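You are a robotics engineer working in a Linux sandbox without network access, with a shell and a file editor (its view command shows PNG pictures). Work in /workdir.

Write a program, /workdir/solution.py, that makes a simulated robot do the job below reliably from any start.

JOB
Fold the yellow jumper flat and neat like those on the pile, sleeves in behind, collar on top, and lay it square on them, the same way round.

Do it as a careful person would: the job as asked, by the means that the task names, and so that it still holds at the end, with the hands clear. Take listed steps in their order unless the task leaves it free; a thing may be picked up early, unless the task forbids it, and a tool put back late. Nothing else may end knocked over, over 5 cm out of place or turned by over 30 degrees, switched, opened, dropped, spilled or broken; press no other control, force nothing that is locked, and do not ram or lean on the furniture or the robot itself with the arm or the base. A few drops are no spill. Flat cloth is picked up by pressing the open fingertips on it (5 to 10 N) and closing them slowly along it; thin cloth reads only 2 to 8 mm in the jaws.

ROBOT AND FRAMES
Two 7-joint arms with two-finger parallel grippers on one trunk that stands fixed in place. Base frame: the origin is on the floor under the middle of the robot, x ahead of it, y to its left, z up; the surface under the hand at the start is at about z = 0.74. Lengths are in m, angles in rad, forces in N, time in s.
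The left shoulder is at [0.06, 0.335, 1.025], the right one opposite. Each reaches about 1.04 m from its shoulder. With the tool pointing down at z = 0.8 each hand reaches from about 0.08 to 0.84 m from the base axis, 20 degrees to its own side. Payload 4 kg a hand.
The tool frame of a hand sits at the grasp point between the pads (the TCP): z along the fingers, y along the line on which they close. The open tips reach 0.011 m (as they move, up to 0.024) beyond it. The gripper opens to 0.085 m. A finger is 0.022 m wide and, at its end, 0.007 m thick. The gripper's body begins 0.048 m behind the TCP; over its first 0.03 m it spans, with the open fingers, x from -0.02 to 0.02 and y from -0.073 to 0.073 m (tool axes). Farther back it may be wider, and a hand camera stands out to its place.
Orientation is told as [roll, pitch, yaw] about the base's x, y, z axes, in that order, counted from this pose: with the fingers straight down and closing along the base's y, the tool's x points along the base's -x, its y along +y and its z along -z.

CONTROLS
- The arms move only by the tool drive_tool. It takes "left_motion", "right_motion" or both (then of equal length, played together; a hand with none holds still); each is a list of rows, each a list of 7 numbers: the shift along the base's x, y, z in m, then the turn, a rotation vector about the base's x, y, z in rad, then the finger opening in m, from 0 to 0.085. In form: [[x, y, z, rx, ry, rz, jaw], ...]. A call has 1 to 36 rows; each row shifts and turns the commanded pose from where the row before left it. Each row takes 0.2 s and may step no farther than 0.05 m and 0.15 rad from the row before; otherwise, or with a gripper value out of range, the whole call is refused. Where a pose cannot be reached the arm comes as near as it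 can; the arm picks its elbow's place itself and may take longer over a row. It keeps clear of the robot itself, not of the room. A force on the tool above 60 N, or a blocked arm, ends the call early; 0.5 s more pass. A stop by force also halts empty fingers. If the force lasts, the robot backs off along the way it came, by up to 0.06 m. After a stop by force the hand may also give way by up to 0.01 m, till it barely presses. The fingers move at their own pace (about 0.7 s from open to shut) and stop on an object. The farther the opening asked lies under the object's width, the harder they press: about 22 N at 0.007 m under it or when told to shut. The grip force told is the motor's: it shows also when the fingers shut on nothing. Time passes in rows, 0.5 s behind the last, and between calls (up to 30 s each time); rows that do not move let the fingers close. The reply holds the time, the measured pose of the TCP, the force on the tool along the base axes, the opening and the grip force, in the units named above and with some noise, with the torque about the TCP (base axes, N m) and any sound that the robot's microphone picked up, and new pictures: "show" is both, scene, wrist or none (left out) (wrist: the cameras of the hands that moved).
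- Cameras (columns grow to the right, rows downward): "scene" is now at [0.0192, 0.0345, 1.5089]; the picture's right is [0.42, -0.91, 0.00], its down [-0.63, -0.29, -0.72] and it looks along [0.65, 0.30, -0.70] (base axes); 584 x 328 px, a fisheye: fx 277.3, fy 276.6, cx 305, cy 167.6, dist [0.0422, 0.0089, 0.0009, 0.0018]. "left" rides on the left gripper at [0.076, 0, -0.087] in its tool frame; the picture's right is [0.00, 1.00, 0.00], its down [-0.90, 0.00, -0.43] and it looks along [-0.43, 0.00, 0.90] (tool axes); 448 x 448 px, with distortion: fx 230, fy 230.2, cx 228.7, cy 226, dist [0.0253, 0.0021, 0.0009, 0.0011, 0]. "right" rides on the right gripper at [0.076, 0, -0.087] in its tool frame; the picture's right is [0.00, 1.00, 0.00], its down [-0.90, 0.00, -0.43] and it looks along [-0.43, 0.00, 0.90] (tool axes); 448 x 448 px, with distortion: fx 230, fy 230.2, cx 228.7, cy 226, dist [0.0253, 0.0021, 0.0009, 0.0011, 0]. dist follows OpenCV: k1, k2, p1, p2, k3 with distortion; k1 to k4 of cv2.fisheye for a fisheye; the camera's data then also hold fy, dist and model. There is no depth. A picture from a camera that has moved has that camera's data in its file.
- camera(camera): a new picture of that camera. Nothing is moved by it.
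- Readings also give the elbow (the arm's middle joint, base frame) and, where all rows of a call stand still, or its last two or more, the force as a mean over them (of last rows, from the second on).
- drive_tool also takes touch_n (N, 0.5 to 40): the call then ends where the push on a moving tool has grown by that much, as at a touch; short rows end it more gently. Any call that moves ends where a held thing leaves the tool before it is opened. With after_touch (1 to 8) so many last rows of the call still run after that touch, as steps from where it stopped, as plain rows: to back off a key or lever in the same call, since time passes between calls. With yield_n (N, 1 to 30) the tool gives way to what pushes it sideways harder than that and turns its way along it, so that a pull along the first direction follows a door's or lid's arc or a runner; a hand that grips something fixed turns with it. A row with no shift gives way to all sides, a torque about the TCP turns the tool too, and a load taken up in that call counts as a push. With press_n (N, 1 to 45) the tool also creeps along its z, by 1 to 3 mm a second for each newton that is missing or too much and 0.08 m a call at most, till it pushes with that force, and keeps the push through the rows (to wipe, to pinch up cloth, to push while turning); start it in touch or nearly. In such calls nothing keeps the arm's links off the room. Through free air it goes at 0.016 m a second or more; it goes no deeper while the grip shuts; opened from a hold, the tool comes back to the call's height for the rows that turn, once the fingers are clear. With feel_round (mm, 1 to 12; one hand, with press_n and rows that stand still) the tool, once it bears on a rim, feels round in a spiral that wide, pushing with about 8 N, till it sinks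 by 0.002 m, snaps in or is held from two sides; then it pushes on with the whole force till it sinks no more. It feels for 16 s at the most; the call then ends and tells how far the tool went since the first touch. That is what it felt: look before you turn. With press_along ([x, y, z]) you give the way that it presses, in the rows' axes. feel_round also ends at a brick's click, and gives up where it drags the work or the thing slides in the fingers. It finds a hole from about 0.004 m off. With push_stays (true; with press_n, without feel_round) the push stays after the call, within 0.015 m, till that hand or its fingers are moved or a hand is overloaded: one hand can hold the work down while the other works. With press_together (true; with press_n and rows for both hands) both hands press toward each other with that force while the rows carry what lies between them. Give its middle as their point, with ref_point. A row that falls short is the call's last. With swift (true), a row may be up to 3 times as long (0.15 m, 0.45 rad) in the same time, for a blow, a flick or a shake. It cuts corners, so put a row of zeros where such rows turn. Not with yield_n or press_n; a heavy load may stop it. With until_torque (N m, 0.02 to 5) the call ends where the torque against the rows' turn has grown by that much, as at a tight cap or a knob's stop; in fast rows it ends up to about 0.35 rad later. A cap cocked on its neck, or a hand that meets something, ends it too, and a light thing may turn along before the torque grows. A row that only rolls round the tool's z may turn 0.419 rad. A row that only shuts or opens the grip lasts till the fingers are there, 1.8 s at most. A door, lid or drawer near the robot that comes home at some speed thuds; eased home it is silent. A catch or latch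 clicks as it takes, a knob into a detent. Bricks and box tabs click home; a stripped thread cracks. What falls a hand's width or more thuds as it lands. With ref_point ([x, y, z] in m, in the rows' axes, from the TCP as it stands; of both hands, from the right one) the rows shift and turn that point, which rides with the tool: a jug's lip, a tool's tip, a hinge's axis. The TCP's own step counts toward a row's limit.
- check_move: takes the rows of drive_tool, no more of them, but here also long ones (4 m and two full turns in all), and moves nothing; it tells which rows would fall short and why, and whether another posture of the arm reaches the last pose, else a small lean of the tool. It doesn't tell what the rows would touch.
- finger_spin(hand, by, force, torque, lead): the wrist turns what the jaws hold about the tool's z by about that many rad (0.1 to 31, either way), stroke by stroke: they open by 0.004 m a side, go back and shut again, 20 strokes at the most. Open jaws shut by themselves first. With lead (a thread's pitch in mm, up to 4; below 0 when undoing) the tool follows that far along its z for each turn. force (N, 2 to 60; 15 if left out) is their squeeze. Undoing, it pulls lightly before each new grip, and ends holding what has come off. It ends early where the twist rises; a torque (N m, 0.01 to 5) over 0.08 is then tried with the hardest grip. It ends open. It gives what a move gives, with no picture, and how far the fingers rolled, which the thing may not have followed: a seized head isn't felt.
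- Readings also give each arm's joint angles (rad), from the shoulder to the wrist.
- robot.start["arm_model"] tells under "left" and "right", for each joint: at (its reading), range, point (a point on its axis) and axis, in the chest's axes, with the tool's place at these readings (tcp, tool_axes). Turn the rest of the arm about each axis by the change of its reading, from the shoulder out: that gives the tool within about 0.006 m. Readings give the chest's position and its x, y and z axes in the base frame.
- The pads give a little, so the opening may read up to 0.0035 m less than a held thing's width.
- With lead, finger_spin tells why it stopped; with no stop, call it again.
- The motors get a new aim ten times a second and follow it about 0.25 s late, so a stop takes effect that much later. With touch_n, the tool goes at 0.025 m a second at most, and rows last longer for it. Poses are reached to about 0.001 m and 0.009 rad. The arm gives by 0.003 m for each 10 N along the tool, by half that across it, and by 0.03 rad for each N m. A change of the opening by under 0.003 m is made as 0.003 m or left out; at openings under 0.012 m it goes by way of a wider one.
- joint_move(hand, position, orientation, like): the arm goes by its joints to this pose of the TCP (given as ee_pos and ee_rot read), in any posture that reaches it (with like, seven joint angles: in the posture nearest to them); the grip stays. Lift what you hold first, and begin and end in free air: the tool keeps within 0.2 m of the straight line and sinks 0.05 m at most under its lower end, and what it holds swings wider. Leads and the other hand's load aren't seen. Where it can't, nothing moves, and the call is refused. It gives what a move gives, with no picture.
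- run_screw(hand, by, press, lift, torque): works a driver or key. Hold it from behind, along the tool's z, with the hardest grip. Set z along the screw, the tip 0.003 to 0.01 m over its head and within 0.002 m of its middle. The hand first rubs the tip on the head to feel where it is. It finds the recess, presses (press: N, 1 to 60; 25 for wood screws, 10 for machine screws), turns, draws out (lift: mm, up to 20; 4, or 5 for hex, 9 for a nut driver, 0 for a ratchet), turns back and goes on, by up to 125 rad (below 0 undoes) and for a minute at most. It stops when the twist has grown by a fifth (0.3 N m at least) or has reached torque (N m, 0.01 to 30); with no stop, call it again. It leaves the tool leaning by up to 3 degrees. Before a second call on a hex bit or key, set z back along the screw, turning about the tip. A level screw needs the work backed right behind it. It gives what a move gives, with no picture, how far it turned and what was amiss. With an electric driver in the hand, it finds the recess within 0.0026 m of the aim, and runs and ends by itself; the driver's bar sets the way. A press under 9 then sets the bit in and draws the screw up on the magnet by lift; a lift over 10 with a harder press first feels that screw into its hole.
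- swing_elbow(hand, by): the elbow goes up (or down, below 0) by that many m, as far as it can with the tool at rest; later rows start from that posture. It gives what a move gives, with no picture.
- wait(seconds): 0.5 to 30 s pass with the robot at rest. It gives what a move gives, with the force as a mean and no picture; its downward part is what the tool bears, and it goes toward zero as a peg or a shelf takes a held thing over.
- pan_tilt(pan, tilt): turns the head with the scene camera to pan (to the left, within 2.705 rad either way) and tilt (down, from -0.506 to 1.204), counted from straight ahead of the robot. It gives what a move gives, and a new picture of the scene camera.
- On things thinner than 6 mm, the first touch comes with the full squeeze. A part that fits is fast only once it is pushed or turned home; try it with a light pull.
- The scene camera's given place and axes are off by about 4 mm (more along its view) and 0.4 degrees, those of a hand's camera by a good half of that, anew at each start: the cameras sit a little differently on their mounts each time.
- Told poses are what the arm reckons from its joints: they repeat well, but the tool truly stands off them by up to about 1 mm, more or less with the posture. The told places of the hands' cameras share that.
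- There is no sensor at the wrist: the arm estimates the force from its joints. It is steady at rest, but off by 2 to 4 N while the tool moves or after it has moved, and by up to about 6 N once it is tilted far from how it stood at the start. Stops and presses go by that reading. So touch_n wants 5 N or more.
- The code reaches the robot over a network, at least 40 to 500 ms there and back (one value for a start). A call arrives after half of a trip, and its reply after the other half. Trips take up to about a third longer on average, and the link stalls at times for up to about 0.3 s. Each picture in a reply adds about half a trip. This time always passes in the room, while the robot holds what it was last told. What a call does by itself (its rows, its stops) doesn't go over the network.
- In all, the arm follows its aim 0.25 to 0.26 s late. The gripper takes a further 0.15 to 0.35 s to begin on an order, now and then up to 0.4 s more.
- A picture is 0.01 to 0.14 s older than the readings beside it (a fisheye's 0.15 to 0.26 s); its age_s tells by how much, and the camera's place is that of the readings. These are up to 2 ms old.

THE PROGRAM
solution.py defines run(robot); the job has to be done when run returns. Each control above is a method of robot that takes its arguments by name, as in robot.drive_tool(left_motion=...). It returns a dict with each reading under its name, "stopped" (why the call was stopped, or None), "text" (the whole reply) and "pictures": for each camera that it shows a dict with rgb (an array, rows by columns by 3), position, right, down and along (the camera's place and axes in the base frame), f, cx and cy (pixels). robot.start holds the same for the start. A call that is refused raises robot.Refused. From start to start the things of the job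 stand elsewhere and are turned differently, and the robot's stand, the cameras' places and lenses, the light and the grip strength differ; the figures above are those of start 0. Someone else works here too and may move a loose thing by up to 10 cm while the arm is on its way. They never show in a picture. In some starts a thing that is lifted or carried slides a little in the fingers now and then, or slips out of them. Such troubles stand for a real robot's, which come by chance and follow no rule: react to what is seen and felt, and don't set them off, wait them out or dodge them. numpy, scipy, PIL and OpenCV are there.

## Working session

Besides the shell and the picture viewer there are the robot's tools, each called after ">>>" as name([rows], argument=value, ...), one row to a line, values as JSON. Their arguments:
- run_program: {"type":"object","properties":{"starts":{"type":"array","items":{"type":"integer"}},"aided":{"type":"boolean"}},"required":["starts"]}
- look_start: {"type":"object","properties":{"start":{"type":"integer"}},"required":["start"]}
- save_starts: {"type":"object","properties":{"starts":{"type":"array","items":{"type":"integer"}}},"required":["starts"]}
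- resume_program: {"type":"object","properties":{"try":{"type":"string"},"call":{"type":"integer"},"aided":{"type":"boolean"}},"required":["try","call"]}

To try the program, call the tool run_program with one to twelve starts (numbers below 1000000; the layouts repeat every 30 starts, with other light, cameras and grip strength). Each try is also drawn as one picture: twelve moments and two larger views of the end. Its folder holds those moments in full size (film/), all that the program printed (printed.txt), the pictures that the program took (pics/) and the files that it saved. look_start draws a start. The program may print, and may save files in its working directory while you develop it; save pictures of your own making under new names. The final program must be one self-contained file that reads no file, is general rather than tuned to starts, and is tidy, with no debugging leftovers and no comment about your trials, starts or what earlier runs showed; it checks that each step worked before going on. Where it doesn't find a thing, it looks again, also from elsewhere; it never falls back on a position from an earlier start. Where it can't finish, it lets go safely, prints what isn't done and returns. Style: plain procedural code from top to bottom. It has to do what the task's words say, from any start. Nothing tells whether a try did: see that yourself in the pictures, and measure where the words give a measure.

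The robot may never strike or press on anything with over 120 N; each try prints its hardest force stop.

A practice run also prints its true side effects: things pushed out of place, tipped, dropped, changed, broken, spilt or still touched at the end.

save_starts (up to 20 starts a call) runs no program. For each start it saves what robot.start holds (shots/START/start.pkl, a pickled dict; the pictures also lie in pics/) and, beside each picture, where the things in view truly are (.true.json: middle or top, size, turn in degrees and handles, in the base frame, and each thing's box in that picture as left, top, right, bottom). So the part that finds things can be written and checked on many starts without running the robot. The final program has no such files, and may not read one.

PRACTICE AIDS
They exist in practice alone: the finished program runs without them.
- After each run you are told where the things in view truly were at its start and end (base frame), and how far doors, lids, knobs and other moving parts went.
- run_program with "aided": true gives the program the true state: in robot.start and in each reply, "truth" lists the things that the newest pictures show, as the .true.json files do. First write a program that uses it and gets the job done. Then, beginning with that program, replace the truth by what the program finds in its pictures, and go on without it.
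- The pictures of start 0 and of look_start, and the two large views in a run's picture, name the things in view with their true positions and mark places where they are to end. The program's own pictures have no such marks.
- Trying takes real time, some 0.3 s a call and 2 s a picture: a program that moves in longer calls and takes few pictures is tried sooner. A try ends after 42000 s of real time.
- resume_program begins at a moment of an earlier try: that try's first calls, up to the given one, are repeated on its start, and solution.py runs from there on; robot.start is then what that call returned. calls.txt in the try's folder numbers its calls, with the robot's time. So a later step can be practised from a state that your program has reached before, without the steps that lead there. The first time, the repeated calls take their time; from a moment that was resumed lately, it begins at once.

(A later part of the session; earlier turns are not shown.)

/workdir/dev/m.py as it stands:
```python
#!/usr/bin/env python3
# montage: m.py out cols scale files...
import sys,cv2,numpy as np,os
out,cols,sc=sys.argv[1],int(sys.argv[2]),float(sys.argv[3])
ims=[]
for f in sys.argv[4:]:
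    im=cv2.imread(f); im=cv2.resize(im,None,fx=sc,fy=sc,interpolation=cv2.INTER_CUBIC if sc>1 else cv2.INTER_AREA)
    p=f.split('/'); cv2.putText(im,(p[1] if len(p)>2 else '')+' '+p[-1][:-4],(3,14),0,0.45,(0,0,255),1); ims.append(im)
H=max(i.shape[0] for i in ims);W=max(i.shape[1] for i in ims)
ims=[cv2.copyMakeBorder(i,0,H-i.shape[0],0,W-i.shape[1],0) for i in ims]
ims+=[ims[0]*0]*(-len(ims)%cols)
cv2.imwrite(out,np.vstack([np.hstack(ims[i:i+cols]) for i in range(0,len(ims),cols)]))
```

```bash
cd /workdir; A=""; for s in 126 128 131 133 136 137 142 145 147 149; do n=$(ls runs/016_start$s/*side_views*.png | head -1 | xargs basename | cut -c1-3); A="$A $s:$((10#$n)):p"; done; n=$(ls runs/016_start121/*square_up*.png | head -1 | xargs basename | cut -c1-3); m=$(ls runs/016_start121/*square_up*.png | tail -1 | xargs basename | cut -c1-3); python3 dev/pk.py /tmp/a.png 016 4 0.14 380 $A 121:$((10#$n)):p 121:$((10#$m)):p; A=""; for s in 147 149 124 133; do for n in $(awk '/pic .*look_[lr]/{a=b;b=n;n=$2} /^spine/{print substr(b,1,3), substr(n,1,3); f=1} f&&/pic .*look_[lr]/{print substr(n,1,3); exit}' runs/016_start$s/log.txt); do A="$A $s:$((10#$n))"; done; done; echo $A; python3 dev/z.py /tmp/b.png 016 6 0.21 270 $A; grep -h "^better" runs/016_start14[79]/log.txt
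```

```text
147:33 147:36 147:42 149:33 149:36 149:42 124:33 124:36 124:42 133:33 133:36 133:42
better (array([0.6  , 0.393]), array([0.983, 0.182])) (array([0.6  , 0.393]), array([0.983, 0.182])) 0.0 0.0
better (array([0.599, 0.397]), array([0.977, 0.215])) (array([0.539, 0.232]), array([ 0.927, -0.374])) 1.8489 0.3251
better (array([0.543, 0.237]), array([ 0.935, -0.354])) (array([0.543, 0.237]), array([ 0.895, -0.445])) 0.2426 0.1777
better (array([0.582, 0.428]), array([0.992, 0.129])) (array([0.582, 0.428]), array([0.992, 0.129])) 0.0 0.0
better (array([0.587, 0.43 ]), array([0.99, 0.14])) (array([0.527, 0.25 ]), array([ 0.896, -0.443])) 2.011 0.2893
better (array([0.531, 0.256]), array([ 0.903, -0.429])) (array([0.516, 0.256]), array([ 0.903, -0.429])) 0.2201 0.1958
better (array([0.621, 0.222]), array([ 0.951, -0.308])) (array([0.591, 0.222]), array([ 0.951, -0.308])) 0.1278 0.0271
better (array([0.536, 0.44 ]), array([0.992, 0.126])) (array([0.536, 0.44 ]), array([0.992, 0.126])) 0.0 0.0
better (array([0.534, 0.441]), array([0.992, 0.123])) (array([0.534, 0.261]), array([ 0.93 , -0.368])) 1.8445 0.437
better (array([0.537, 0.265]), array([ 0.938, -0.346])) (array([0.537, 0.25 ]), array([ 0.938, -0.346])) 0.3652 0.3112
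better (array([0.63 , 0.248]), array([ 0.978, -0.207])) (array([0.555, 0.248]), array([ 0.978, -0.207])) 0.3996 0.0604
better (array([0.558, 0.247]), array([ 0.983, -0.186])) (array([0.558, 0.247]), array([ 0.983, -0.186])) 0.0282 0.0282
```

View /tmp/a.png

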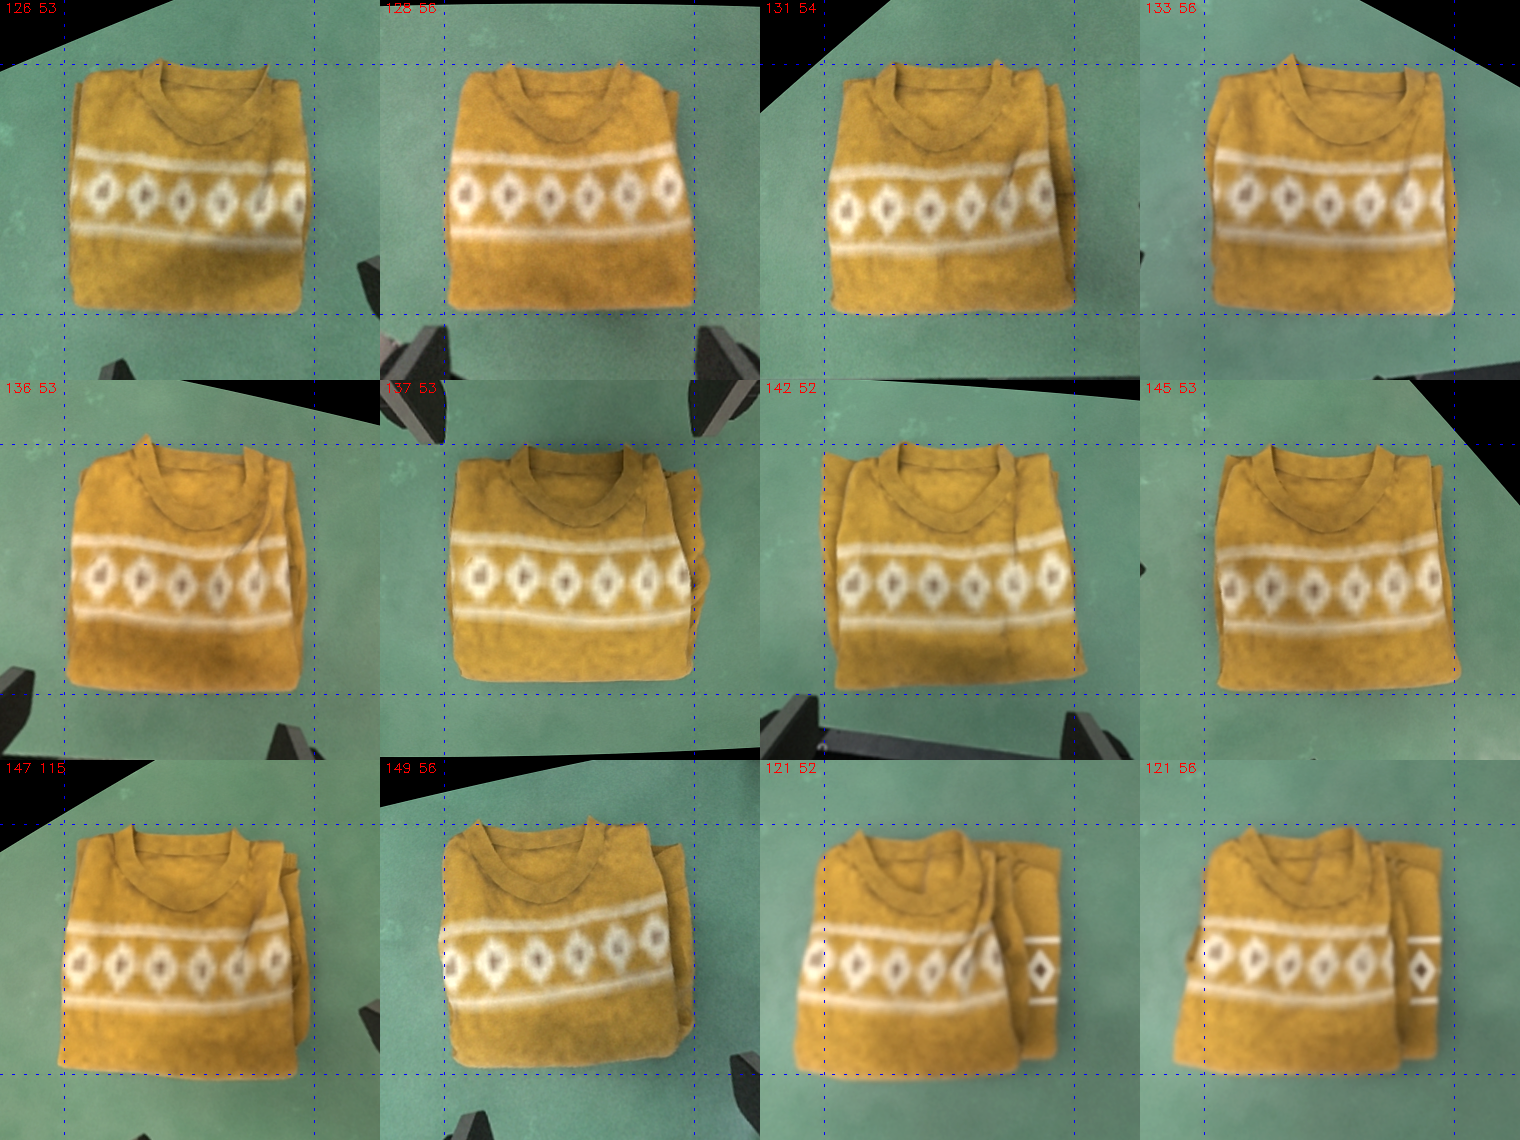

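View /tmp/b.png

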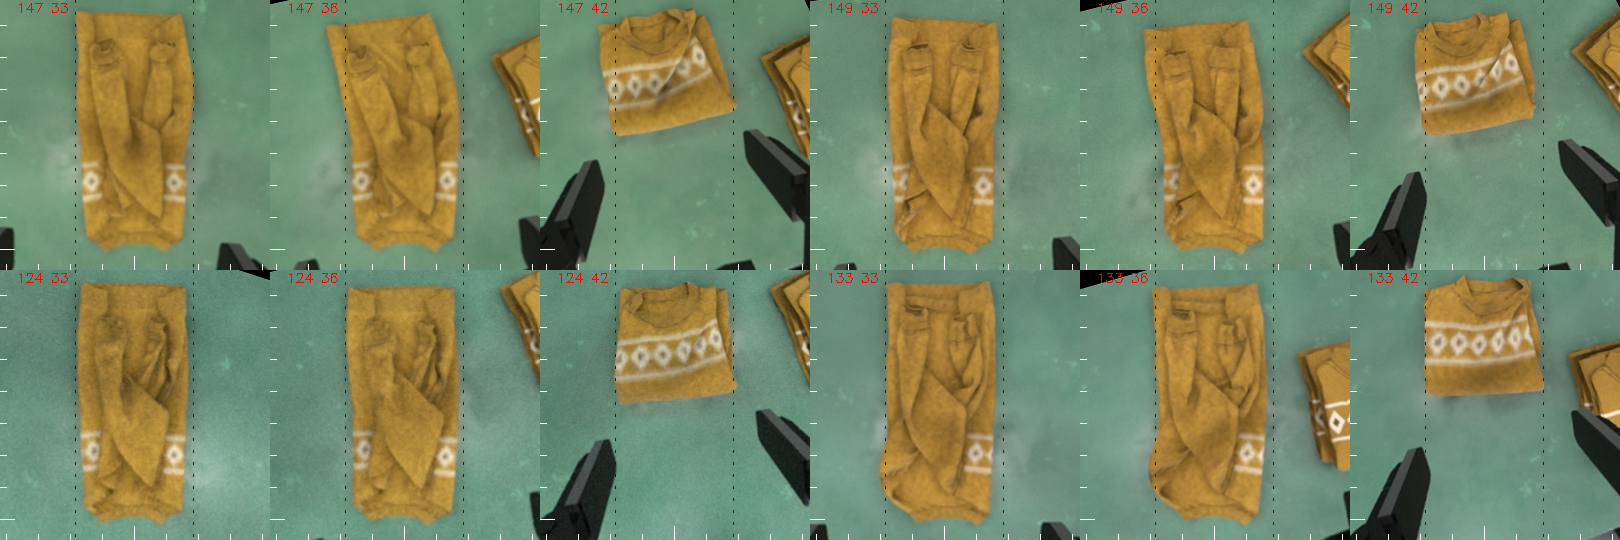

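```bash
cd /workdir; B=""; for s in 120 129 140 122 127; do L=$(awk '/^spine/{f=1} f&&/pic .*(hover|close_on)/{print $2} /^packet/{exit}' runs/015_start$s/log.txt); for n in $L; do B="$B runs/015_start$s/$n.png"; done; done; python3 dev/m.py /tmp/a.png 4 0.75 $B; A=""; for s in 121 124 126 128 131 133 136 137 142 145 147 149; do n=$(awk '/pic .*look_[lr]/{n=$2} /^packet/{print substr(n,1,3); exit}' runs/016_start$s/log.txt); A="$A $s:$((10#$n)):0.27"; echo $s $(awk '/^spine/{f=1} f&&/^(shift|GRIP)/{print} /^packet/{exit}' runs/016_start$s/log.txt | sed 's/agreement.*//; s/yaw off.*//'); done; python3 dev/z.py /tmp/b.png 016 4 0.14 380 $A
```

```text
121 shift [-0. -0.004] GRIP r 3.1 lean 0.13 shift [-0.002 -0.006] GRIP l 4.0 lean 0.13
124 shift [ 0.002 -0. ] GRIP r 4.0 lean 0.13 shift [-0.008 -0.006] GRIP l 2.5 lean 0.13
126 shift [-0. -0.] GRIP r 3.2 lean 0.13 shift [ 0.006 -0.008] GRIP l 2.7 lean 0.13
128 shift [ 0.002 -0. ] GRIP r 2.3 lean 0.13 shift [ 0.002 -0.008] GRIP l 2.9 lean 0.13
131 shift [-0.002 -0. ] GRIP r 3.8 lean 0.13 shift [-0.004 -0.006] GRIP l 2.4 lean 0.13
133 shift [ 0.002 -0.004] GRIP r 2.7 lean 0.13 shift [-0.002 -0.012] GRIP l 2.0 lean 0.13
136 shift [-0.002 0.002] GRIP r 3.6 lean 0.13 shift [ 0.004 -0.006] GRIP l 3.6 lean 0.13
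137 shift [-0. -0.] GRIP r 3.1 lean 0.16 shift [-0. -0.002] GRIP l 3.6 lean 0.14
142 shift [0.002 0.002] GRIP r 2.8 lean 0.13 shift [-0. -0.] GRIP l 2.0 lean 0.13
145 shift [-0. 0.004] GRIP l 3.2 lean 0.13 shift [-0.006 0.01 ] GRIP r 3.6 lean 0.13
147 shift [-0.002 -0. ] GRIP r 2.9 lean 0.13 shift [-0.008 -0.006] GRIP l 2.4 lean 0.13
149 shift [ 0.004 -0. ] GRIP r 3.1 lean 0.13 shift [-0. -0.006] GRIP l 3.1 lean 0.13
```

```bash
cd /workdir; ls; ls dev dev/src; wc -l dev/src/*; cat dev/src/1_base.py
```

```text
dev
pics
runs
shots
solution.py
start0
dev:
a.png
build.py
cam.py
hooks.py
lib0.py
lib1.py
m.py
mock.py
o.png
o.py
pin.py
pk.py
probe.py
sheet.py
sheet0.png
sheet1.png
sheet2.png
sol.py
src
src_008
src_009
src_011
src_012
src_013
src_014
src_014b
src_015
src_016
strip.py
t1.py
t10.py
t11.py
t12.py
t13.py
t14.py
t15.py
t2.py
t3.py
t4.py
t5.py
t6.py
t7.py
t8.py
t9.py
tops.py
tr.py
z.py

dev/src:
0_dev.py
1_base.py
2_vision.py
3_steps.py
4_var.py
   29 dev/src/0_dev.py
  287 dev/src/1_base.py
  456 dev/src/2_vision.py
  695 dev/src/3_steps.py
    1 dev/src/4_var.py
 1468 total
"""Fold the yellow jumper and lay it square on the pile.

The jumper is hung from its cuffs, laid down doubled and opened out face down.
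Then its sleeves and sides are folded onto its back, its top half is folded
over, and the packet is carried to the pile.  Every step is checked in a picture.

A frame is a pair (origin, axis) in the table's plane; in it, v runs along the
axis and u to the left of it.  Lengths are in m, angles in rad.
"""
from types import SimpleNamespace

import cv2
import numpy as np
from scipy import ndimage, optimize
from scipy.spatial.transform import Rotation

# The robot
HANDS = ("left", "right")
OTHER = {"left": "right", "right": "left"}
SIGN = {"left": 1, "right": -1}
SHOULDER = {"left": np.array([0.06, 0.335, 1.025]), "right": np.array([0.06, -0.335, 1.025])}
UPPER_ARM, FOREARM, HAND_LENGTH = 0.42, 0.314, 0.3095
CAMERA_MOUNT = np.array([0.076, 0.0, -0.087])
WIDE_OPEN = 0.085
UPRIGHT = np.zeros(2)
PRESS, GIVE = 8.0, 0.00045  # the push for a pinch, and how far the hand gives for each newton
TABLE = 0.7405
TRAVEL = TABLE + 0.14
LIFT_DIP = 0.17  # how far the hands lean apart to take up the folded jumper
HAND_ROOM = 0.045  # the free table that a pinch needs beside the cloth

# The jumper when it lies flat, with v from the collar to the hem
LENGTH, HEM_HALF, CHEST_HALF = 0.365, 0.125, 0.145
SHOULDER_POINT, ARMHOLE = (0.128, 0.04), (0.134, 0.11)
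CUFF, SLEEVE = (0.315, 0.28), 0.265
# A folded jumper: half its side, and how far its band lies from its middle
FOLDED_HALF, BAND_OFFSET = 0.085, 0.016
PILE_HEIGHT = 0.051
PILE_TOP = TABLE + PILE_HEIGHT

# Maps of the table, seen from above
CELL = 0.002
CORNER = np.array([0.1, -0.9])
GRID = CORNER + CELL * np.moveaxis(np.mgrid[:525, :1050], 0, -1)
CLOTH, UNSEEN, BARE = 1, 0, -1
TABLE_TINT = np.array([0.735, 1.0, 0.84])

job = SimpleNamespace()


class Setback(Exception):
    """A step did not come out as it should."""


# ---------------------------------------------------------------- geometry

def unit(vector):
    return np.asarray(vector, float) / (np.linalg.norm(vector) + 1e-12)


def toward(angle):
    return np.array([np.cos(angle), np.sin(angle)])


def heading(vector):
    return np.arctan2(vector[1], vector[0])


def left_of(vector):
    return np.array([-vector[1], vector[0]])


def wrap(angle):
    return (angle + np.pi) % (2 * np.pi) - np.pi


def at(point, z):
    return np.array([point[0], point[1], z])


def turned(vector, angle):
    return np.cos(angle) * vector + np.sin(angle) * left_of(vector)


def angle_between(first, second):
    return wrap(heading(second) - heading(first))


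def spot(frame, u, v):
    """The point or points of the table at (u, v) in a frame."""
    origin, axis = frame
    return origin + np.multiply.outer(u, left_of(axis)) + np.multiply.outer(v, axis)


def local(frame, points):
    """The coordinates (u, v) of points in a frame."""
    origin, axis = frame
    return (points - origin) @ left_of(axis), (points - origin) @ axis


def lookup(chart, points, order=0):
    cells = np.moveaxis((points - CORNER) / CELL, -1, 0)
    return ndimage.map_coordinates(chart, cells, order=order, mode="nearest")


def morph(mask, operation, radius):
    size = 2 * int(round(radius / CELL)) + 1
    disc = cv2.getStructuringElement(cv2.MORPH_ELLIPSE, (size, size))
    return cv2.morphologyEx(mask.astype(np.uint8), operation, disc) > 0


def patches(mask, least_area):
    """The connected parts of a mask, the largest first."""
    labels, _ = ndimage.label(mask)
    areas = np.bincount(labels.ravel())[1:] * CELL ** 2
    return [labels == i + 1 for i in np.argsort(-areas) if areas[i] >= least_area]


# ---------------------------------------------------------------- moving the arms

def azimuth(hand, point):
    return heading(point[:2] - SHOULDER[hand][:2])


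def distance(hand, points):
    return np.linalg.norm(points[..., :2] - SHOULDER[hand][:2], axis=-1)


def tool_turn(yaw, tilt=UPRIGHT):
    """The tool with its camera toward yaw, and its fingers tipped by a level vector of some rad."""
    return Rotation.from_rotvec([tilt[1], -tilt[0], 0.0]) * Rotation.from_euler("z", np.pi + yaw)


def shortfall(hand, position, tilt):
    """Zero where the arm, elbow up, reaches the pose; else by how much it misses."""
    lean = np.linalg.norm(tilt, axis=-1, keepdims=True)
    fingers = np.concatenate([np.sinc(lean / np.pi) * tilt, -np.cos(lean)], -1)
    wrist = position - HAND_LENGTH * fingers - SHOULDER[hand]
    span = np.linalg.norm(wrist, axis=-1)
    bend = np.arccos(np.clip((span ** 2 + FOREARM ** 2 - UPPER_ARM ** 2) / (2 * span * FOREARM), -1, 1))
    rise, swing = np.arcsin(wrist[..., 2] / span) - bend, np.arctan2(wrist[..., 1], wrist[..., 0])
    forearm = np.stack([np.cos(rise) * np.cos(swing), np.cos(rise) * np.sin(swing), np.sin(rise)], -1)
    pitch = np.arccos(np.clip((forearm * fingers).sum(-1), -1, 1))
    return np.maximum(span - 0.715, 0) + np.maximum(0.28 - span, 0) + 0.1 * np.maximum(pitch - 1.8, 0)


def attitude(hand, position, yaw, tilt=UPRIGHT):
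    """The tool turn that reaches a position with a tilt as near as may be to the one wanted."""
    change = np.moveaxis(np.mgrid[-60:61, -60:61], 0, -1).reshape(-1, 2) * 0.03
    tilts = tilt + change
    cost = 200 * shortfall(hand, position, tilts) + np.linalg.norm(change, axis=1)
    cost[np.linalg.norm(tilts, axis=1) > np.interp(position[2], [TABLE + 0.05, TRAVEL], [1.05, 1.7])] = np.inf
    return tool_turn(yaw, tilts[np.argmin(cost)])


def level_attitude(hand, position, yaw, tilt=UPRIGHT):
    """The same, for a pinch: to reach, the tool only tips about its closing line, and the yaw gives way."""
    leans, swings = np.mgrid[-35:36, -30:31].reshape(2, -1) * 0.03
    ahead, along = toward(yaw + swings).T, left_of(toward(yaw + swings)).T
    tilts = leans[:, None] * ahead + (tilt @ left_of(toward(yaw))) * along
    best = np.argmin(200 * shortfall(hand, position, tilts) + abs(leans - tilt @ toward(yaw)) + 1.5 * abs(swings))
    return tool_turn(yaw + swings[best], tilts[best])


def yaw_of(turn):
    """Where the hand's camera would point if the tool were set upright."""
    x, y, z, w = turn.as_quat()
    return wrap(2 * np.arctan2(z, w) - np.pi)


def tilt_of(turn):
    fingers = turn.apply([0, 0, -1])
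    return unit(fingers[:2]) * np.arctan2(np.linalg.norm(fingers[:2]), -fingers[2])


def nearest_yaw(yaw, wanted):
    """Of the two yaws that close the fingers along one line, the one nearer to wanted."""
    return wanted + wrap(2 * (yaw - wanted)) / 2


def finger_reach(opening):
    """How far the fingertips reach beyond the TCP."""
    return np.interp(opening, [0, 0.03, 0.045, 0.06, WIDE_OPEN], [0.0242, 0.0238, 0.022, 0.019, 0.011])


def finger_drop(turn, opening):
    """How far the lowest corner of the fingertips lies under the TCP."""
    return abs(turn.as_matrix()[2]) @ [0.011, opening / 2 + 0.007, finger_reach(opening)]


def take_readings(reply, hands=HANDS):
    """Keep a reply, and go on from the measured pose of the given hands."""
    job.reply = reply
    for hand in hands:
        job.position[hand] = np.array(reply[hand + "_ee_pos"])
        job.turn[hand] = Rotation.from_euler("xyz", reply[hand + "_ee_rot"])


def move(ways, step=0.048, show="none"):
    """Drive hands together through waypoints (position, turn, opening); None keeps a value."""
    rows, empty = {hand: [] for hand in ways}, all(job.opening[hand] > 0 for hand in ways)
    for points in zip(*ways.values()):
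        legs, count = {}, 1
        for hand, (position, turn, opening) in zip(ways, points):
            position = job.position[hand] if position is None else position
            turn = job.turn[hand] if turn is None else turn
            opening = job.opening[hand] if opening is None else opening
            legs[hand] = np.r_[position - job.position[hand], (turn * job.turn[hand].inv()).as_rotvec()]
            job.position[hand], job.turn[hand], job.opening[hand] = position, turn, opening
            needed = max(np.linalg.norm(legs[hand][:3]) / step, np.linalg.norm(legs[hand][3:]) / 0.145)
            count = max(count, int(np.ceil(needed)))
        for hand in ways:
            rows[hand] += [(legs[hand] / count).round(7).tolist() + [float(job.opening[hand])]] * count
    if show == "none": show = DEV.shows.get(caller(), "none")  #DEV
    total = len(rows[hand])
    for first in range(0, total, 36):
        motions = {hand + "_motion": rows[hand][first:first + 36] for hand in ways}
        try:
            reply = job.robot.drive_tool(show=show if first + 36 >= total else "none", **motions)
        except job.robot.Refused as refusal:
            take_readings(job.robot.wait(seconds=0.5))
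            raise Setback("a move was refused: %s" % refusal)
        note(reply, ways)  #DEV
        if reply["stopped"]:
            ends = {hand: [(job.position[hand], job.turn[hand], job.opening[hand])] for hand in ways}
            take_readings(reply, ways)
            # Open fingers that come off a push feel as if they had lost something.
            if empty and "left the tool" in reply["stopped"]:
                return move(ends, step, show=show)
            job.opening.update({hand: rows[hand][first][-1] for hand in ways})
            raise Setback("a move was stopped: %s" % reply["stopped"])
    miss = {hand: np.linalg.norm(job.position[hand] - reply[hand + "_ee_pos"]) for hand in ways}
    # Near the table the arm gives under the push, so there the commanded pose is kept.
    take_readings(reply, [hand for hand in ways if job.position[hand][2] > TRAVEL - 0.01 or miss[hand] > 0.015])
    if max(miss.values()) > 0.04:
        raise Setback("a hand did not get where it was sent")
    return reply


def pose(hand, point, height, yaw, tilt=UPRIGHT, opening=None):
    """A waypoint at a height over a point of the table."""
    position = at(point, TABLE + height)
    return position, attitude(hand, position, yaw, tilt), opening


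def rise(hands):
    """Take low hands straight up to where they can travel."""
    low = [hand for hand in hands if job.position[hand][2] < TRAVEL - 0.01]
    if low:
        move({hand: [(at(job.position[hand], TRAVEL), None, None)] for hand in low})


def parking(hand):
    """The waypoint at which a hand waits beside the work, out of the cameras' way."""
    point = np.array([0.33, SIGN[hand] * np.clip(SIGN[hand] * job.middle[1] + 0.55, 0.5, 0.95)])
    return pose(hand, point, 0.32, azimuth(hand, point), opening=WIDE_OPEN)


def park():
    """Let both hands wait beside the work, in their plain posture."""
    rise(HANDS)
    ways = {hand: [parking(hand)] for hand in HANDS}

    def away(hand):
        return np.linalg.norm(job.position[hand] - ways[hand][0][0]) > 0.03

    try:
        if any(map(away, HANDS)):
            move(ways)
    except Setback as setback:
        print(setback)
    for hand in HANDS:
        joints = job.reply[hand + "_joint angles"]
        if away(hand) or max(abs(joints[2]), abs(joints[4]), abs(joints[6])) > 1.2 or joints[5] < 0:
            set_posture(hand, *ways[hand][0][:2])


def set_posture(hand, position, turn):
    plain = [-SIGN[hand] * azimuth(hand, position), 0.5, 0.0, 1.3, 0.0, 1.3, 0.0]
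    try:
        take_readings(job.robot.joint_move(hand=hand, position=position.tolist(), like=plain,
                                           orientation=turn.as_euler("xyz").tolist()), [hand])
        note(job.reply, [hand])  #DEV
    except job.robot.Refused as refusal:
        print("the %s arm keeps its posture: %s" % (hand, refusal))
```

```bash
cd /workdir; cat dev/src/2_vision.py
```

```text
# ---------------------------------------------------------------- seeing

def project(picture, points):
    """The pixels at which points of the base frame appear."""
    points = points - picture["position"]
    x, y, z = (points @ np.asarray(picture[axis]) for axis in ("right", "down", "along"))
    k = picture["dist"]
    if picture["model"] == "fisheye":
        radius = np.hypot(x, y) + 1e-12
        angle = np.arctan2(radius, z)
        scale = angle * np.polyval([k[3], k[2], k[1], k[0], 1], angle ** 2) / radius
        a, b, outside = x * scale, y * scale, angle > 1.3
    else:
        x, y = x / np.maximum(z, 1e-3), y / np.maximum(z, 1e-3)
        square = x * x + y * y
        scale = np.polyval([k[4], k[1], k[0], 1], square)
        a = x * scale + 2 * k[2] * x * y + k[3] * (square + 2 * x * x)
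        b = y * scale + k[2] * (square + 2 * y * y) + 2 * k[3] * x * y
        outside = (square > 4) | (z < 1e-3)
    pixels = np.stack([a * picture["f"] + picture["cx"], b * picture["fy"] + picture["cy"]], -1)
    return np.where(outside[..., None], -1e4, pixels).astype(np.float32)


def balanced(picture):
    """A picture's colours, smoothed and freed of their cast by way of the table's green."""
    rgb = cv2.GaussianBlur(picture["rgb"].astype(np.float32), (3, 3), 0.7) + 3
    red, green, blue = np.moveaxis(rgb, -1, 0)
    table = (green > 1.13 * red) & (green > 0.98 * blue) & (green > 50)
    if table.mean() > 0.1:
        tint = np.median(rgb[table] / green[table, None], 0)
        rgb *= np.clip(TABLE_TINT / tint, 0.8, 1.25)
    return rgb


def colours(picture, points, z, without_pile=False):
    """The colours seen at a grid of points at height z; black where the picture shows none."""
    rgb = balanced(picture)
    if without_pile:
        corners = spot(job.pile, np.array([1, 1, -1, -1]) * 0.115, np.array([1, -1, -1, 1]) * 0.115)
        box = [at(corner, level) for corner in corners for level in (TABLE, PILE_TOP)]
        edges = np.linspace(box, np.roll(box, 2, 0), 8).reshape(-1, 3)
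        pixels = project(picture, edges)
        pixels = pixels[pixels[:, 0] > -1e3].astype(np.int32)
        if len(pixels) > 2:
            cv2.fillConvexPoly(rgb, cv2.convexHull(pixels), (0, 0, 0))
    pixels = project(picture, np.concatenate([points, np.broadcast_to(z, points.shape[:-1])[..., None]], -1))
    return cv2.remap(rgb, pixels, None, cv2.INTER_LINEAR)


def sort_colours(rgb):
    """CLOTH for yellow, BARE for the table's green, UNSEEN for all else."""
    red, green, blue = np.moveaxis(rgb, -1, 0)
    yellow = (red > 1.06 * green) & (red < 1.9 * green) & (green > 1.45 * blue) & (red > 35)
    table = (green > 1.09 * red) & (green > 0.97 * blue) & (green > 35)
    return yellow.astype(np.int8) - table


def knitwear(rgb, bridge=0.02):
    """Masks of all yellow knitwear in a view from above, and of the white pattern in it."""
    labels = sort_colours(rgb)
    yellow = morph(labels == CLOTH, cv2.MORPH_OPEN, CELL) & job.table
    knit = morph(yellow, cv2.MORPH_CLOSE, bridge) & (labels != BARE)
    if not yellow.any():
        return knit, knit
    red, _, blue = np.median(rgb[yellow], 0)
    return knit, knit & (rgb[..., 2] > blue + 0.22 * red) & (rgb[..., 0] > 0.9 * red)


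def find_table(pictures):
    """Map the table's top, and the part of it on which nothing but knitwear lies."""
    top, yellow = np.zeros((2,) + GRID.shape[:2], bool)
    for picture in pictures:
        rgb = colours(picture, GRID, TABLE)
        labels, green = sort_colours(rgb), rgb[..., 1]
        bright = (labels == BARE) & (green > 0.55 * np.percentile(green[labels == BARE], 80))
        for patch in patches(morph(bright, cv2.MORPH_OPEN, 0.02), 0.15)[:1]:
            top |= patch
        yellow |= labels == CLOTH
    if not top.any():
        return False
    hull = np.zeros(top.shape, np.uint8)
    cv2.fillConvexPoly(hull, cv2.convexHull(cv2.findNonZero(top.astype(np.uint8))), 1)
    job.table = hull > 0
    job.free = morph(top | yellow & job.table, cv2.MORPH_CLOSE, 0.03) & job.table
    return True


def find_piles(picture):
    """The middles of the patches of knitwear that could be the pile, the likeliest first."""
    knit, white = knitwear(colours(picture, GRID, PILE_TOP), 0.04)
    found = []
    for patch in patches(morph(knit, cv2.MORPH_OPEN, 0.03), 0.015):
        found.append(((white & patch).sum() / patch.sum(), GRID[patch].mean(0)))
    return [middle for share, middle in sorted(found, key=lambda item: -item[0])]


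def find_cloth(pictures, z=TABLE + 0.004):
    """Map the loose jumper from pictures, the most exact one first."""
    rgb = colours(pictures[0], GRID, z, True)
    knit, white = knitwear(rgb)
    labels = np.where(knit, CLOTH, np.minimum(sort_colours(rgb), UNSEEN))
    for picture in pictures[1:]:
        unseen = morph(labels == UNSEEN, cv2.MORPH_OPEN, 0.008)
        labels = np.where(unseen, sort_colours(colours(picture, GRID, z, True)), labels)
    near = patches(morph((labels == CLOTH) & job.table, cv2.MORPH_DILATE, 0.01), 0.012)
    if not near:
        return None
    mask = morph(near[0] & (labels == CLOTH), cv2.MORPH_CLOSE, 0.003)
    chart = np.where(mask, CLOTH, np.where(job.table & (labels == UNSEEN), UNSEEN, BARE))
    return SimpleNamespace(mask=mask, points=GRID[mask], white=white & mask, picture=pictures[0], z=z,
                           chart=chart,  #DEV
                           soft=cv2.GaussianBlur(chart.astype(np.float32), (0, 0), 0.004 / CELL))


def picture_from_above(point, height):
    """Look down on a point with the camera of the nearer hand."""
    hand = min(HANDS, key=lambda h: distance(h, point))
    yaw = azimuth(hand, point)
    for lean in np.arange(0.2, 1.2, 0.05):
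        turn = tool_turn(yaw, lean * toward(yaw))
        sight = toward(yaw) * np.tan(lean - 0.2) * height
        position = at(point - sight, TABLE + height) - turn.apply(CAMERA_MOUNT * [-1, 1, -1])
        if shortfall(hand, position, lean * toward(yaw)) == 0:
            break
    return move({hand: [(position, turn, WIDE_OPEN), (None, None, None)]}, show="wrist")["pictures"][hand]


def scene_picture(point=None):
    """A picture from the head, which is first turned to a point if one is given."""
    if point is not None:
        tilt = np.clip(np.arctan2(0.77, np.linalg.norm(point)), 0.6, 1.1)
        job.robot.pan_tilt(pan=float(heading(point)), tilt=float(tilt))
    picture = job.robot.camera(camera="scene")["pictures"]["scene"]
    keep(picture, "scene")  #DEV
    return picture


def find_band(picture, z, point):
    """The frame of the straight white band near a point (its axis runs across it), and the knitwear around it."""
    knit, white = knitwear(colours(picture, GRID, z))
    white &= np.linalg.norm(GRID - point, axis=-1) < 0.17
    for patch in patches(morph(white, cv2.MORPH_CLOSE, 0.012), 0.003):
        points = GRID[ndimage.binary_fill_holes(patch)]
        spreads, axes = np.linalg.eigh(np.cov(points.T))
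        width, length = np.sqrt(12 * spreads)
        if 0.13 < length < 0.215 and 0.035 < width < 0.085:
            around = max(patches(knit, 0), key=lambda part: (part & patch).sum())
            return (points.mean(0), axes[:, 0]), GRID[around]
    return None, None


def measure_pile(point):
    """Measure the pile's place and direction from above.  Returns whether it showed."""
    band, knit = find_band(picture_from_above(point, 0.38), PILE_TOP, point)
    park()
    if band is None:
        return False
    u, v = local(band, knit)
    # More of the pile lies on the collar's side of the band.
    axis = band[1] * np.sign(v[(abs(u) < 0.1) & (abs(v) < 0.125)].mean())
    job.pile = (band[0] + BAND_OFFSET * axis, axis)
    u, v = local(job.pile, GRID)
    free = job.free & (np.maximum(abs(u), abs(v)) > FOLDED_HALF + 0.018)
    job.room = CELL * (ndimage.distance_transform_edt(free) - ndimage.distance_transform_edt(~free))
    log("pile", job.pile)  #DEV
    return True


def follow_pile(scene):
    """Measure the pile again if a scene picture shows that it has been moved."""
    band, _ = find_band(scene, PILE_TOP, job.pile[0])
    top = spot(job.pile, *np.mgrid[-0.08:0.08:20j, -0.08:0.08:20j])
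    shifted = band is not None and np.linalg.norm(band[0] - spot(job.pile, 0, -BAND_OFFSET)) > 0.036
    if shifted or (sort_colours(colours(scene, top, PILE_TOP)) == BARE).mean() > 0.28:
        any(measure_pile(point) for point in find_piles(scene) if np.linalg.norm(point - job.pile[0]) < 0.16)


def survey():
    """Find the table and the pile, looking about until both show."""
    for hand in HANDS:
        set_posture(hand, np.array([0.42, 0.5 * SIGN[hand], 1.08]), tool_turn(0.0))
    park()
    pictures = [job.robot.start["pictures"]["scene"]]
    for pan in (0.0, 0.6, -0.6):
        pictures.append(scene_picture(0.55 * toward(heading(job.middle) + pan)))
        if find_table(pictures) and any(measure_pile(point) for point in find_piles(pictures[-1])):
            return
    raise Setback("the table or the pile was not found")


def look(height=0.5, z=TABLE + 0.004):
    """Map the jumper as it lies, and follow the pile if that has been moved."""
    for pan in (0.0, 0.6, -0.6):
        park()
        scene = scene_picture(np.linalg.norm(job.middle) * toward(heading(job.middle) + pan))
        follow_pile(scene)
        cloth = find_cloth([scene], z)
        if cloth is None:
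            continue
        job.middle = (cloth.points.min(0) + cloth.points.max(0)) / 2
        picture = picture_from_above(job.middle, height)
        heights()  #DEV
        park()
        cloth = find_cloth([picture, scene], z)
        if cloth is not None:
            draw(cloth)  #DEV
            return cloth
    raise Setback("the jumper was not found")


def edge_along(cloth, start, direction, most=0.4):
    """How far the cloth goes from a point inside it."""
    steps = np.arange(0, most, 0.001)
    outside = lookup(cloth.soft, start + np.outer(steps, direction), 1) < 0.01
    return steps[np.argmax(outside)] if outside.any() else most


def end_of(cloth, tip):
    """The frame of a narrow end of cloth near a point: the middle of its edge, and the way out."""
    for _ in range(2):
        gap = np.linalg.norm(cloth.points - tip, axis=1)
        front, back = cloth.points[gap < 0.04], cloth.points[(gap > 0.04) & (gap < 0.075)]
        axis = unit(front.mean(0) - back.mean(0))
        u, v = local((tip, axis), front)
        tip = spot((tip, axis), u[v > v.max() - 0.025].mean(), np.percentile(v, 96))
    return tip, axis


def find_tip(cloth):
    """The end of cloth that sticks out farthest from the bulk."""
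    bulk = morph(morph(cloth.mask, cv2.MORPH_CLOSE, 0.012), cv2.MORPH_OPEN, 0.045)
    if bulk.any():
        gap = ndimage.distance_transform_edt(~bulk)[cloth.mask]
    else:
        gap = np.linalg.norm(cloth.points - cloth.points.mean(0), axis=1)
    return end_of(cloth, cloth.points[np.argmax(gap)])


def find_hem(cloth):
    """The frame of the hem (its middle, and the way out of the jumper), if it lies open."""
    across, down = np.linspace(-0.11, 0.11, 16), np.linspace(-0.055, -0.012, 8)
    inner = [(u, -0.009) for u in across] + [(s * (HEM_HALF - 0.011), v) for s in (1, -1) for v in down]
    outer = [(u, 0.009) for u in across] + [(s * (HEM_HALF + 0.011), v) for s in (1, -1) for v in down]
    u, v = np.array(inner + outer).T
    weights = np.repeat([CLOTH, BARE], len(inner)) / len(u)

    def fit(origins, angle):
        points = origins[:, None] + spot((np.zeros(2), toward(angle)), u, v)
        return lookup(cloth.soft, points, 1) @ weights

    rim = GRID[rim_of(cloth)]
    angles = np.arange(0, 2 * np.pi, 0.09)
    scores = np.array([fit(rim, angle) for angle in angles])
    i, j = np.unravel_index(np.argmax(scores), scores.shape)
    guess = np.r_[rim[j], angles[i]]
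    best = optimize.minimize(lambda p: -fit(p[None, :2], p[2])[0], guess, method="Nelder-Mead",
                             options={"initial_simplex": np.vstack([guess, guess + np.diag([0.005, 0.005, 0.04])])})
    log("hem", best.x, "score", -best.fun)  #DEV
    return (best.x[:2], toward(best.x[2])) if -best.fun > 0.62 else None


def find_body(cloth, hem):
    """The frame of the body (the collar's top, and the way to the hem) and its length.

    The length is zero if the cloth is too wide there for a hem.
    """
    levels = np.linspace(-0.15, -0.04, 12)
    sides = np.array([[edge_along(cloth, spot(hem, 0, v), s * left_of(hem[1])) for s in (1, -1)] for v in levels])
    plain = abs(sides.mean(1) - np.interp(levels, [-0.12, 0], [CHEST_HALF, HEM_HALF])) < 0.013
    axis, middle = hem[1], spot(hem, 0, -0.1)
    if plain.sum() >= 9:
        slope, offset = np.polyfit(levels[plain] + 0.1, (sides[plain, 0] - sides[plain, 1]) / 2, 1)
        axis, middle = toward(heading(axis) + slope / 2), spot(hem, offset, -0.1)
    ends = [[edge_along(cloth, spot((middle, axis), u, 0), s * axis) for u in np.linspace(-0.045, 0.045, 7)]
            for s in (-1, 1)]
    above, below = np.median(ends, 1)
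    return (middle - above * axis, axis), (above + below) * (sides[-1].mean() < CHEST_HALF + 0.005)


def find_cuff(cloth, body, side):
    """The frame of the cuff on one side of the body, if its sleeve lies out."""
    u, v = local(body, cloth.points)
    beside = side * u > CHEST_HALF + 0.012
    gap = np.hypot(side * u - ARMHOLE[0], v - ARMHOLE[1]) * beside
    return end_of(cloth, cloth.points[np.argmax(gap)]) if gap.max() > 0.09 else None


def rim_of(cloth):
    return cloth.mask & ~morph(cloth.mask, cv2.MORPH_ERODE, CELL)


def follow_body(body, outline, cloth, reach):
    """The body's frame in a new map, from the parts of an earlier outline (u, v) that have kept their shape."""
    u, v = (values[abs(outline[0]) < CHEST_HALF + 0.01] for values in outline)
    weights = np.where((abs(u) < 0.06) & (v < 0.03), 4.0, 1.0)  # the collar counts most
    closeness = np.exp(-(CELL * ndimage.distance_transform_edt(~rim_of(cloth)) / 0.005) ** 2)

    def frame_of(change):
        axis = turned(body[1], change[2] / 0.15)
        return spot(body, change[0], LENGTH / 2 + change[1]) - LENGTH / 2 * axis, axis

    def misfit(change):
        fit = np.average(lookup(closeness, spot(frame_of(change), u, v), 1), weights=weights)
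        return 0.064 * np.linalg.norm(change) / reach - fit

    change = optimize.brute(misfit, [(-reach, reach)] * 3, Ns=int(4 + reach / 0.0032), finish=None)
    change = optimize.fmin(misfit, change, initial_simplex=change + np.eye(4, 3) * 0.002, disp=False)
    log("body", *frame_of(change), "moved", change, -misfit(change))  #DEV
    return frame_of(change), -misfit(change)


def measure_packet(cloth, axis):
    """The frame of the folded jumper's middle, its length, and the (u, v) and angle of its band."""
    slopes = np.gradient(cv2.GaussianBlur(cloth.mask.astype(np.float32), (0, 0), 0.006 / CELL))
    normals = slopes[0] + 1j * slopes[1]
    squareness = (abs(normals) * np.exp(4j * (np.angle(normals) - heading(axis)))).sum()
    frame = (cloth.points.mean(0), turned(axis, np.angle(squareness) / 4))
    low, high = np.percentile(local(frame, cloth.points), [0.5, 99.5], axis=1)
    frame, size = (spot(frame, *(low + high) / 2), frame[1]), high - low + CELL
    band, _ = find_band(cloth.picture, cloth.z, frame[0])
    fill = len(cloth.points) * CELL ** 2 / size.prod()
    log("packet", frame, size, "fill", fill, band and (np.array(local(frame, band[0])), angle_between(frame[1], band[1])))  #DEV
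    if band is None or abs(size - 2 * FOLDED_HALF - 0.007).max() > 0.02 or fill < 0.88:
        raise Setback("the packet is not square or not of the pile's size")
    place, slant = np.array(local(frame, band[0])), wrap(2 * angle_between(frame[1], band[1])) / 2
    if abs(place[0]) > 0.014 or abs(place[1] + BAND_OFFSET) > 0.02 or abs(slant) > 0.17:
        raise Setback("the top of the packet lies askew")
    return SimpleNamespace(frame=frame, length=size[1], band=place, slant=slant)


def shift_seen(picture, cloth, point):
    """How far the cloth around a point lies from where it was mapped."""
    window = point + CELL * np.moveaxis(np.mgrid[-25:26, -25:26], 0, -1)
    labels = sort_colours(colours(picture, window, cloth.z, True)).astype(np.float32)
    mapped = lookup(cloth.soft, point + CELL * np.moveaxis(np.mgrid[-37:38, -37:38], 0, -1), 1)
    shifts = -CELL * np.moveaxis(np.mgrid[-12:13, -12:13], 0, -1)
    agreement = cv2.matchTemplate(mapped, labels, cv2.TM_CCORR) / max(abs(labels).sum(), 1)
    best = np.unravel_index(np.argmax(agreement - 2 * np.linalg.norm(shifts, axis=-1)), agreement.shape)
    log("shift", shifts[best], "agreement", agreement[best])  #DEV
    if agreement[best] < 0.5 or (labels == CLOTH).sum() < 30:
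        raise Setback("the jumper is not where it was seen")
    return shifts[best]


# ---------------------------------------------------------------- choosing places

def arm_gap(left, right):
    """How far each hand keeps from the other arm, seen from above; zero if the arms cross."""
    gaps = []
    for hand, own, other in (("left", left, right), ("right", right, left)):
        arm = (own - SHOULDER[hand][:2]) / distance(hand, own)[..., None]
        offset = other - own
        beyond = (arm * offset).sum(-1)
        beside = SIGN[hand] * (arm[..., 1] * offset[..., 0] - arm[..., 0] * offset[..., 1])
        gaps.append(np.hypot(np.maximum(beyond, 0), np.maximum(beside, 0)))
    return np.minimum(*gaps)


def strain(hand, points):
    """Grows steeply as points near the end of the arm's reach or the robot's trunk."""
    reach = distance(hand, points)
    return (np.maximum(reach - 0.6, 0) / 0.3) ** 3 + (np.maximum(reach - 0.93, 0) / 0.02) ** 2 \
        + (np.maximum(0.3 - reach, 0) / 0.05) ** 2


def footprint(outline):
    """Points (u, v) all over a shape that is given by its half width at several v."""
    halves, levels = np.array(outline).T
    return [(share * np.interp(v, levels, halves), v)
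            for v in np.r_[levels, np.linspace(levels[0], levels[-1], 9)[1:-1]] for share in (-1, -0.5, 0, 0.5, 1)]


def room_for(frames, covered):
    """How far the covered points keep from the pile, other things and the table's edge."""
    return np.min([lookup(job.room, spot(frames, u, v)) for u, v in covered], 0)


def body_footprint(first):
    """The flat body with its collar at v = first, and the room that the fingers need at its sides."""
    return footprint([(SHOULDER_POINT[0], first), (CHEST_HALF + HAND_ROOM, first + ARMHOLE[1]),
                      (HEM_HALF + HAND_ROOM, first + LENGTH)])


def nearer_strain(frames, touched):
    """The strain of going to some points (u, v), each with the hand that reaches it better."""
    return sum(np.minimum(*(strain(hand, spot(frames, u, v)) for hand in HANDS)) for u, v in touched)


def choose_place(covered, holds, wanted_axis, touched=(), dragged_from=()):
    """The frame of the place where a piece of work lies free and is easiest to reach.

    holds lists the pairs of points (u, v) that the left and the right hand go to, with None for
    a hand that stays away.  Either hand may go to the touched points.
    """
    origins = GRID[::6, ::6][job.table[::6, ::6]]
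    route = 0.3 * np.linalg.norm(origins - job.middle, axis=1)
    for start in dragged_from:
        room = np.min([lookup(job.room, start + share * (origins - start)) for share in np.linspace(0.1, 1, 10)], 0)
        route += (np.maximum(min(0.07, lookup(job.room, start[None])[0]) - room, 0) / 0.02) ** 2
    options = []
    for angle in np.arange(0, 2 * np.pi, np.pi / 24):
        frames = (origins, toward(angle))
        room = room_for(frames, covered)
        cost = (np.maximum(0.045 - room, 0) / 0.03) ** 2 + (np.maximum(0.01 - room, 0) / 0.01) ** 2
        cost += route + 0.6 * (1 - frames[1] @ wanted_axis) + nearer_strain(frames, touched)
        for pair in holds:
            points = {hand: spot(frames, *uv) for hand, uv in zip(HANDS, pair) if uv}
            cost += sum(strain(hand, point) for hand, point in points.items())
            if len(points) == 2:
                cost += (np.maximum(0.13 - arm_gap(*points.values()), 0) / 0.03) ** 2
        options.append((cost.min(), (origins[np.argmin(cost)], frames[1])))
    log("place", min(options, key=lambda option: option[0]))  #DEV
    return min(options, key=lambda option: option[0])[1]


def place_for_trail(taker):
    """From the spot where the lowest end comes down, toward the hand that holds the jumper."""
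    holds = [((0, 0.0), None), (None, (0, 0.02)), (None, (0, -0.03)), ((0, 0.02), (0, 0.34))]
    return choose_place(footprint([(0.05, -0.05), (0.07, 0.1), (0.1, 0.33)]), [pair[::SIGN[taker]] for pair in holds],
                        np.array([0, -SIGN[taker]]), dragged_from=(job.middle, job.position[OTHER[taker]][:2]))


def place_for_folding(side):
    """The frame in which the jumper is laid down; opening it out draws its collar to v = 0.07."""
    covered = body_footprint(0.07) + footprint([(HEM_HALF, -0.05), (HEM_HALF, 0.07)])
    root = np.add(ARMHOLE, (0, 0.05))
    for u, v in footprint([(0.05, 0), (0.025, 0.24)]):
        covered += [spot((root, unit(CUFF - root)), u, v) * [sign, 1] for sign in (1, -1)]
    holds = [((side * u, v), (-side * u, v)) for u, v in (CUFF, (0.32, -0.08), (0.1, -0.03), (0.11, 0.27))]
    return choose_place(covered, holds, job.pile[1], touched=[(0.11, 0.38), (-0.11, 0.38)])


def better_place(frame, covered, trouble, turns=(0,)):
    """The frame to which cloth should be slid to be less trouble; None if it lies well enough."""
    shifts = 0.015 * np.mgrid[-40:41, -40:41].reshape(2, -1).T
    margin = min(0.025, room_for((frame[0][None], frame[1]), covered)[0])
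    options = []
    for turn in turns:
        frames = (frame[0] + shifts, turned(frame[1], turn))
        room = np.min([room_for((frame[0] + share * shifts, turned(frame[1], share * turn)), covered)
                       for share in np.linspace(0.1, 1, 10)], 0)
        cost = trouble(frames) + 0.4 * np.linalg.norm(shifts, axis=1) + 0.1 * abs(turn)
        cost += 50 * np.maximum(margin - room, 0)
        options.append((cost.min(), (frames[0][np.argmin(cost)], frames[1])))
    cost, goal = min(options, key=lambda option: option[0])
    staying = trouble((frame[0][None], frame[1]))[0]
    log("better", frame, goal, staying, cost)  #DEV
    return goal if cost < staying - 0.15 else None


def sides_of(frame):
    """For each hand, the side of a frame on which it works without crossing the other."""
    side = max((1, -1), key=lambda s: arm_gap(spot(frame, s * 0.08, 0), spot(frame, -s * 0.08, 0)))
    return {hand: side * SIGN[hand] for hand in HANDS}
```

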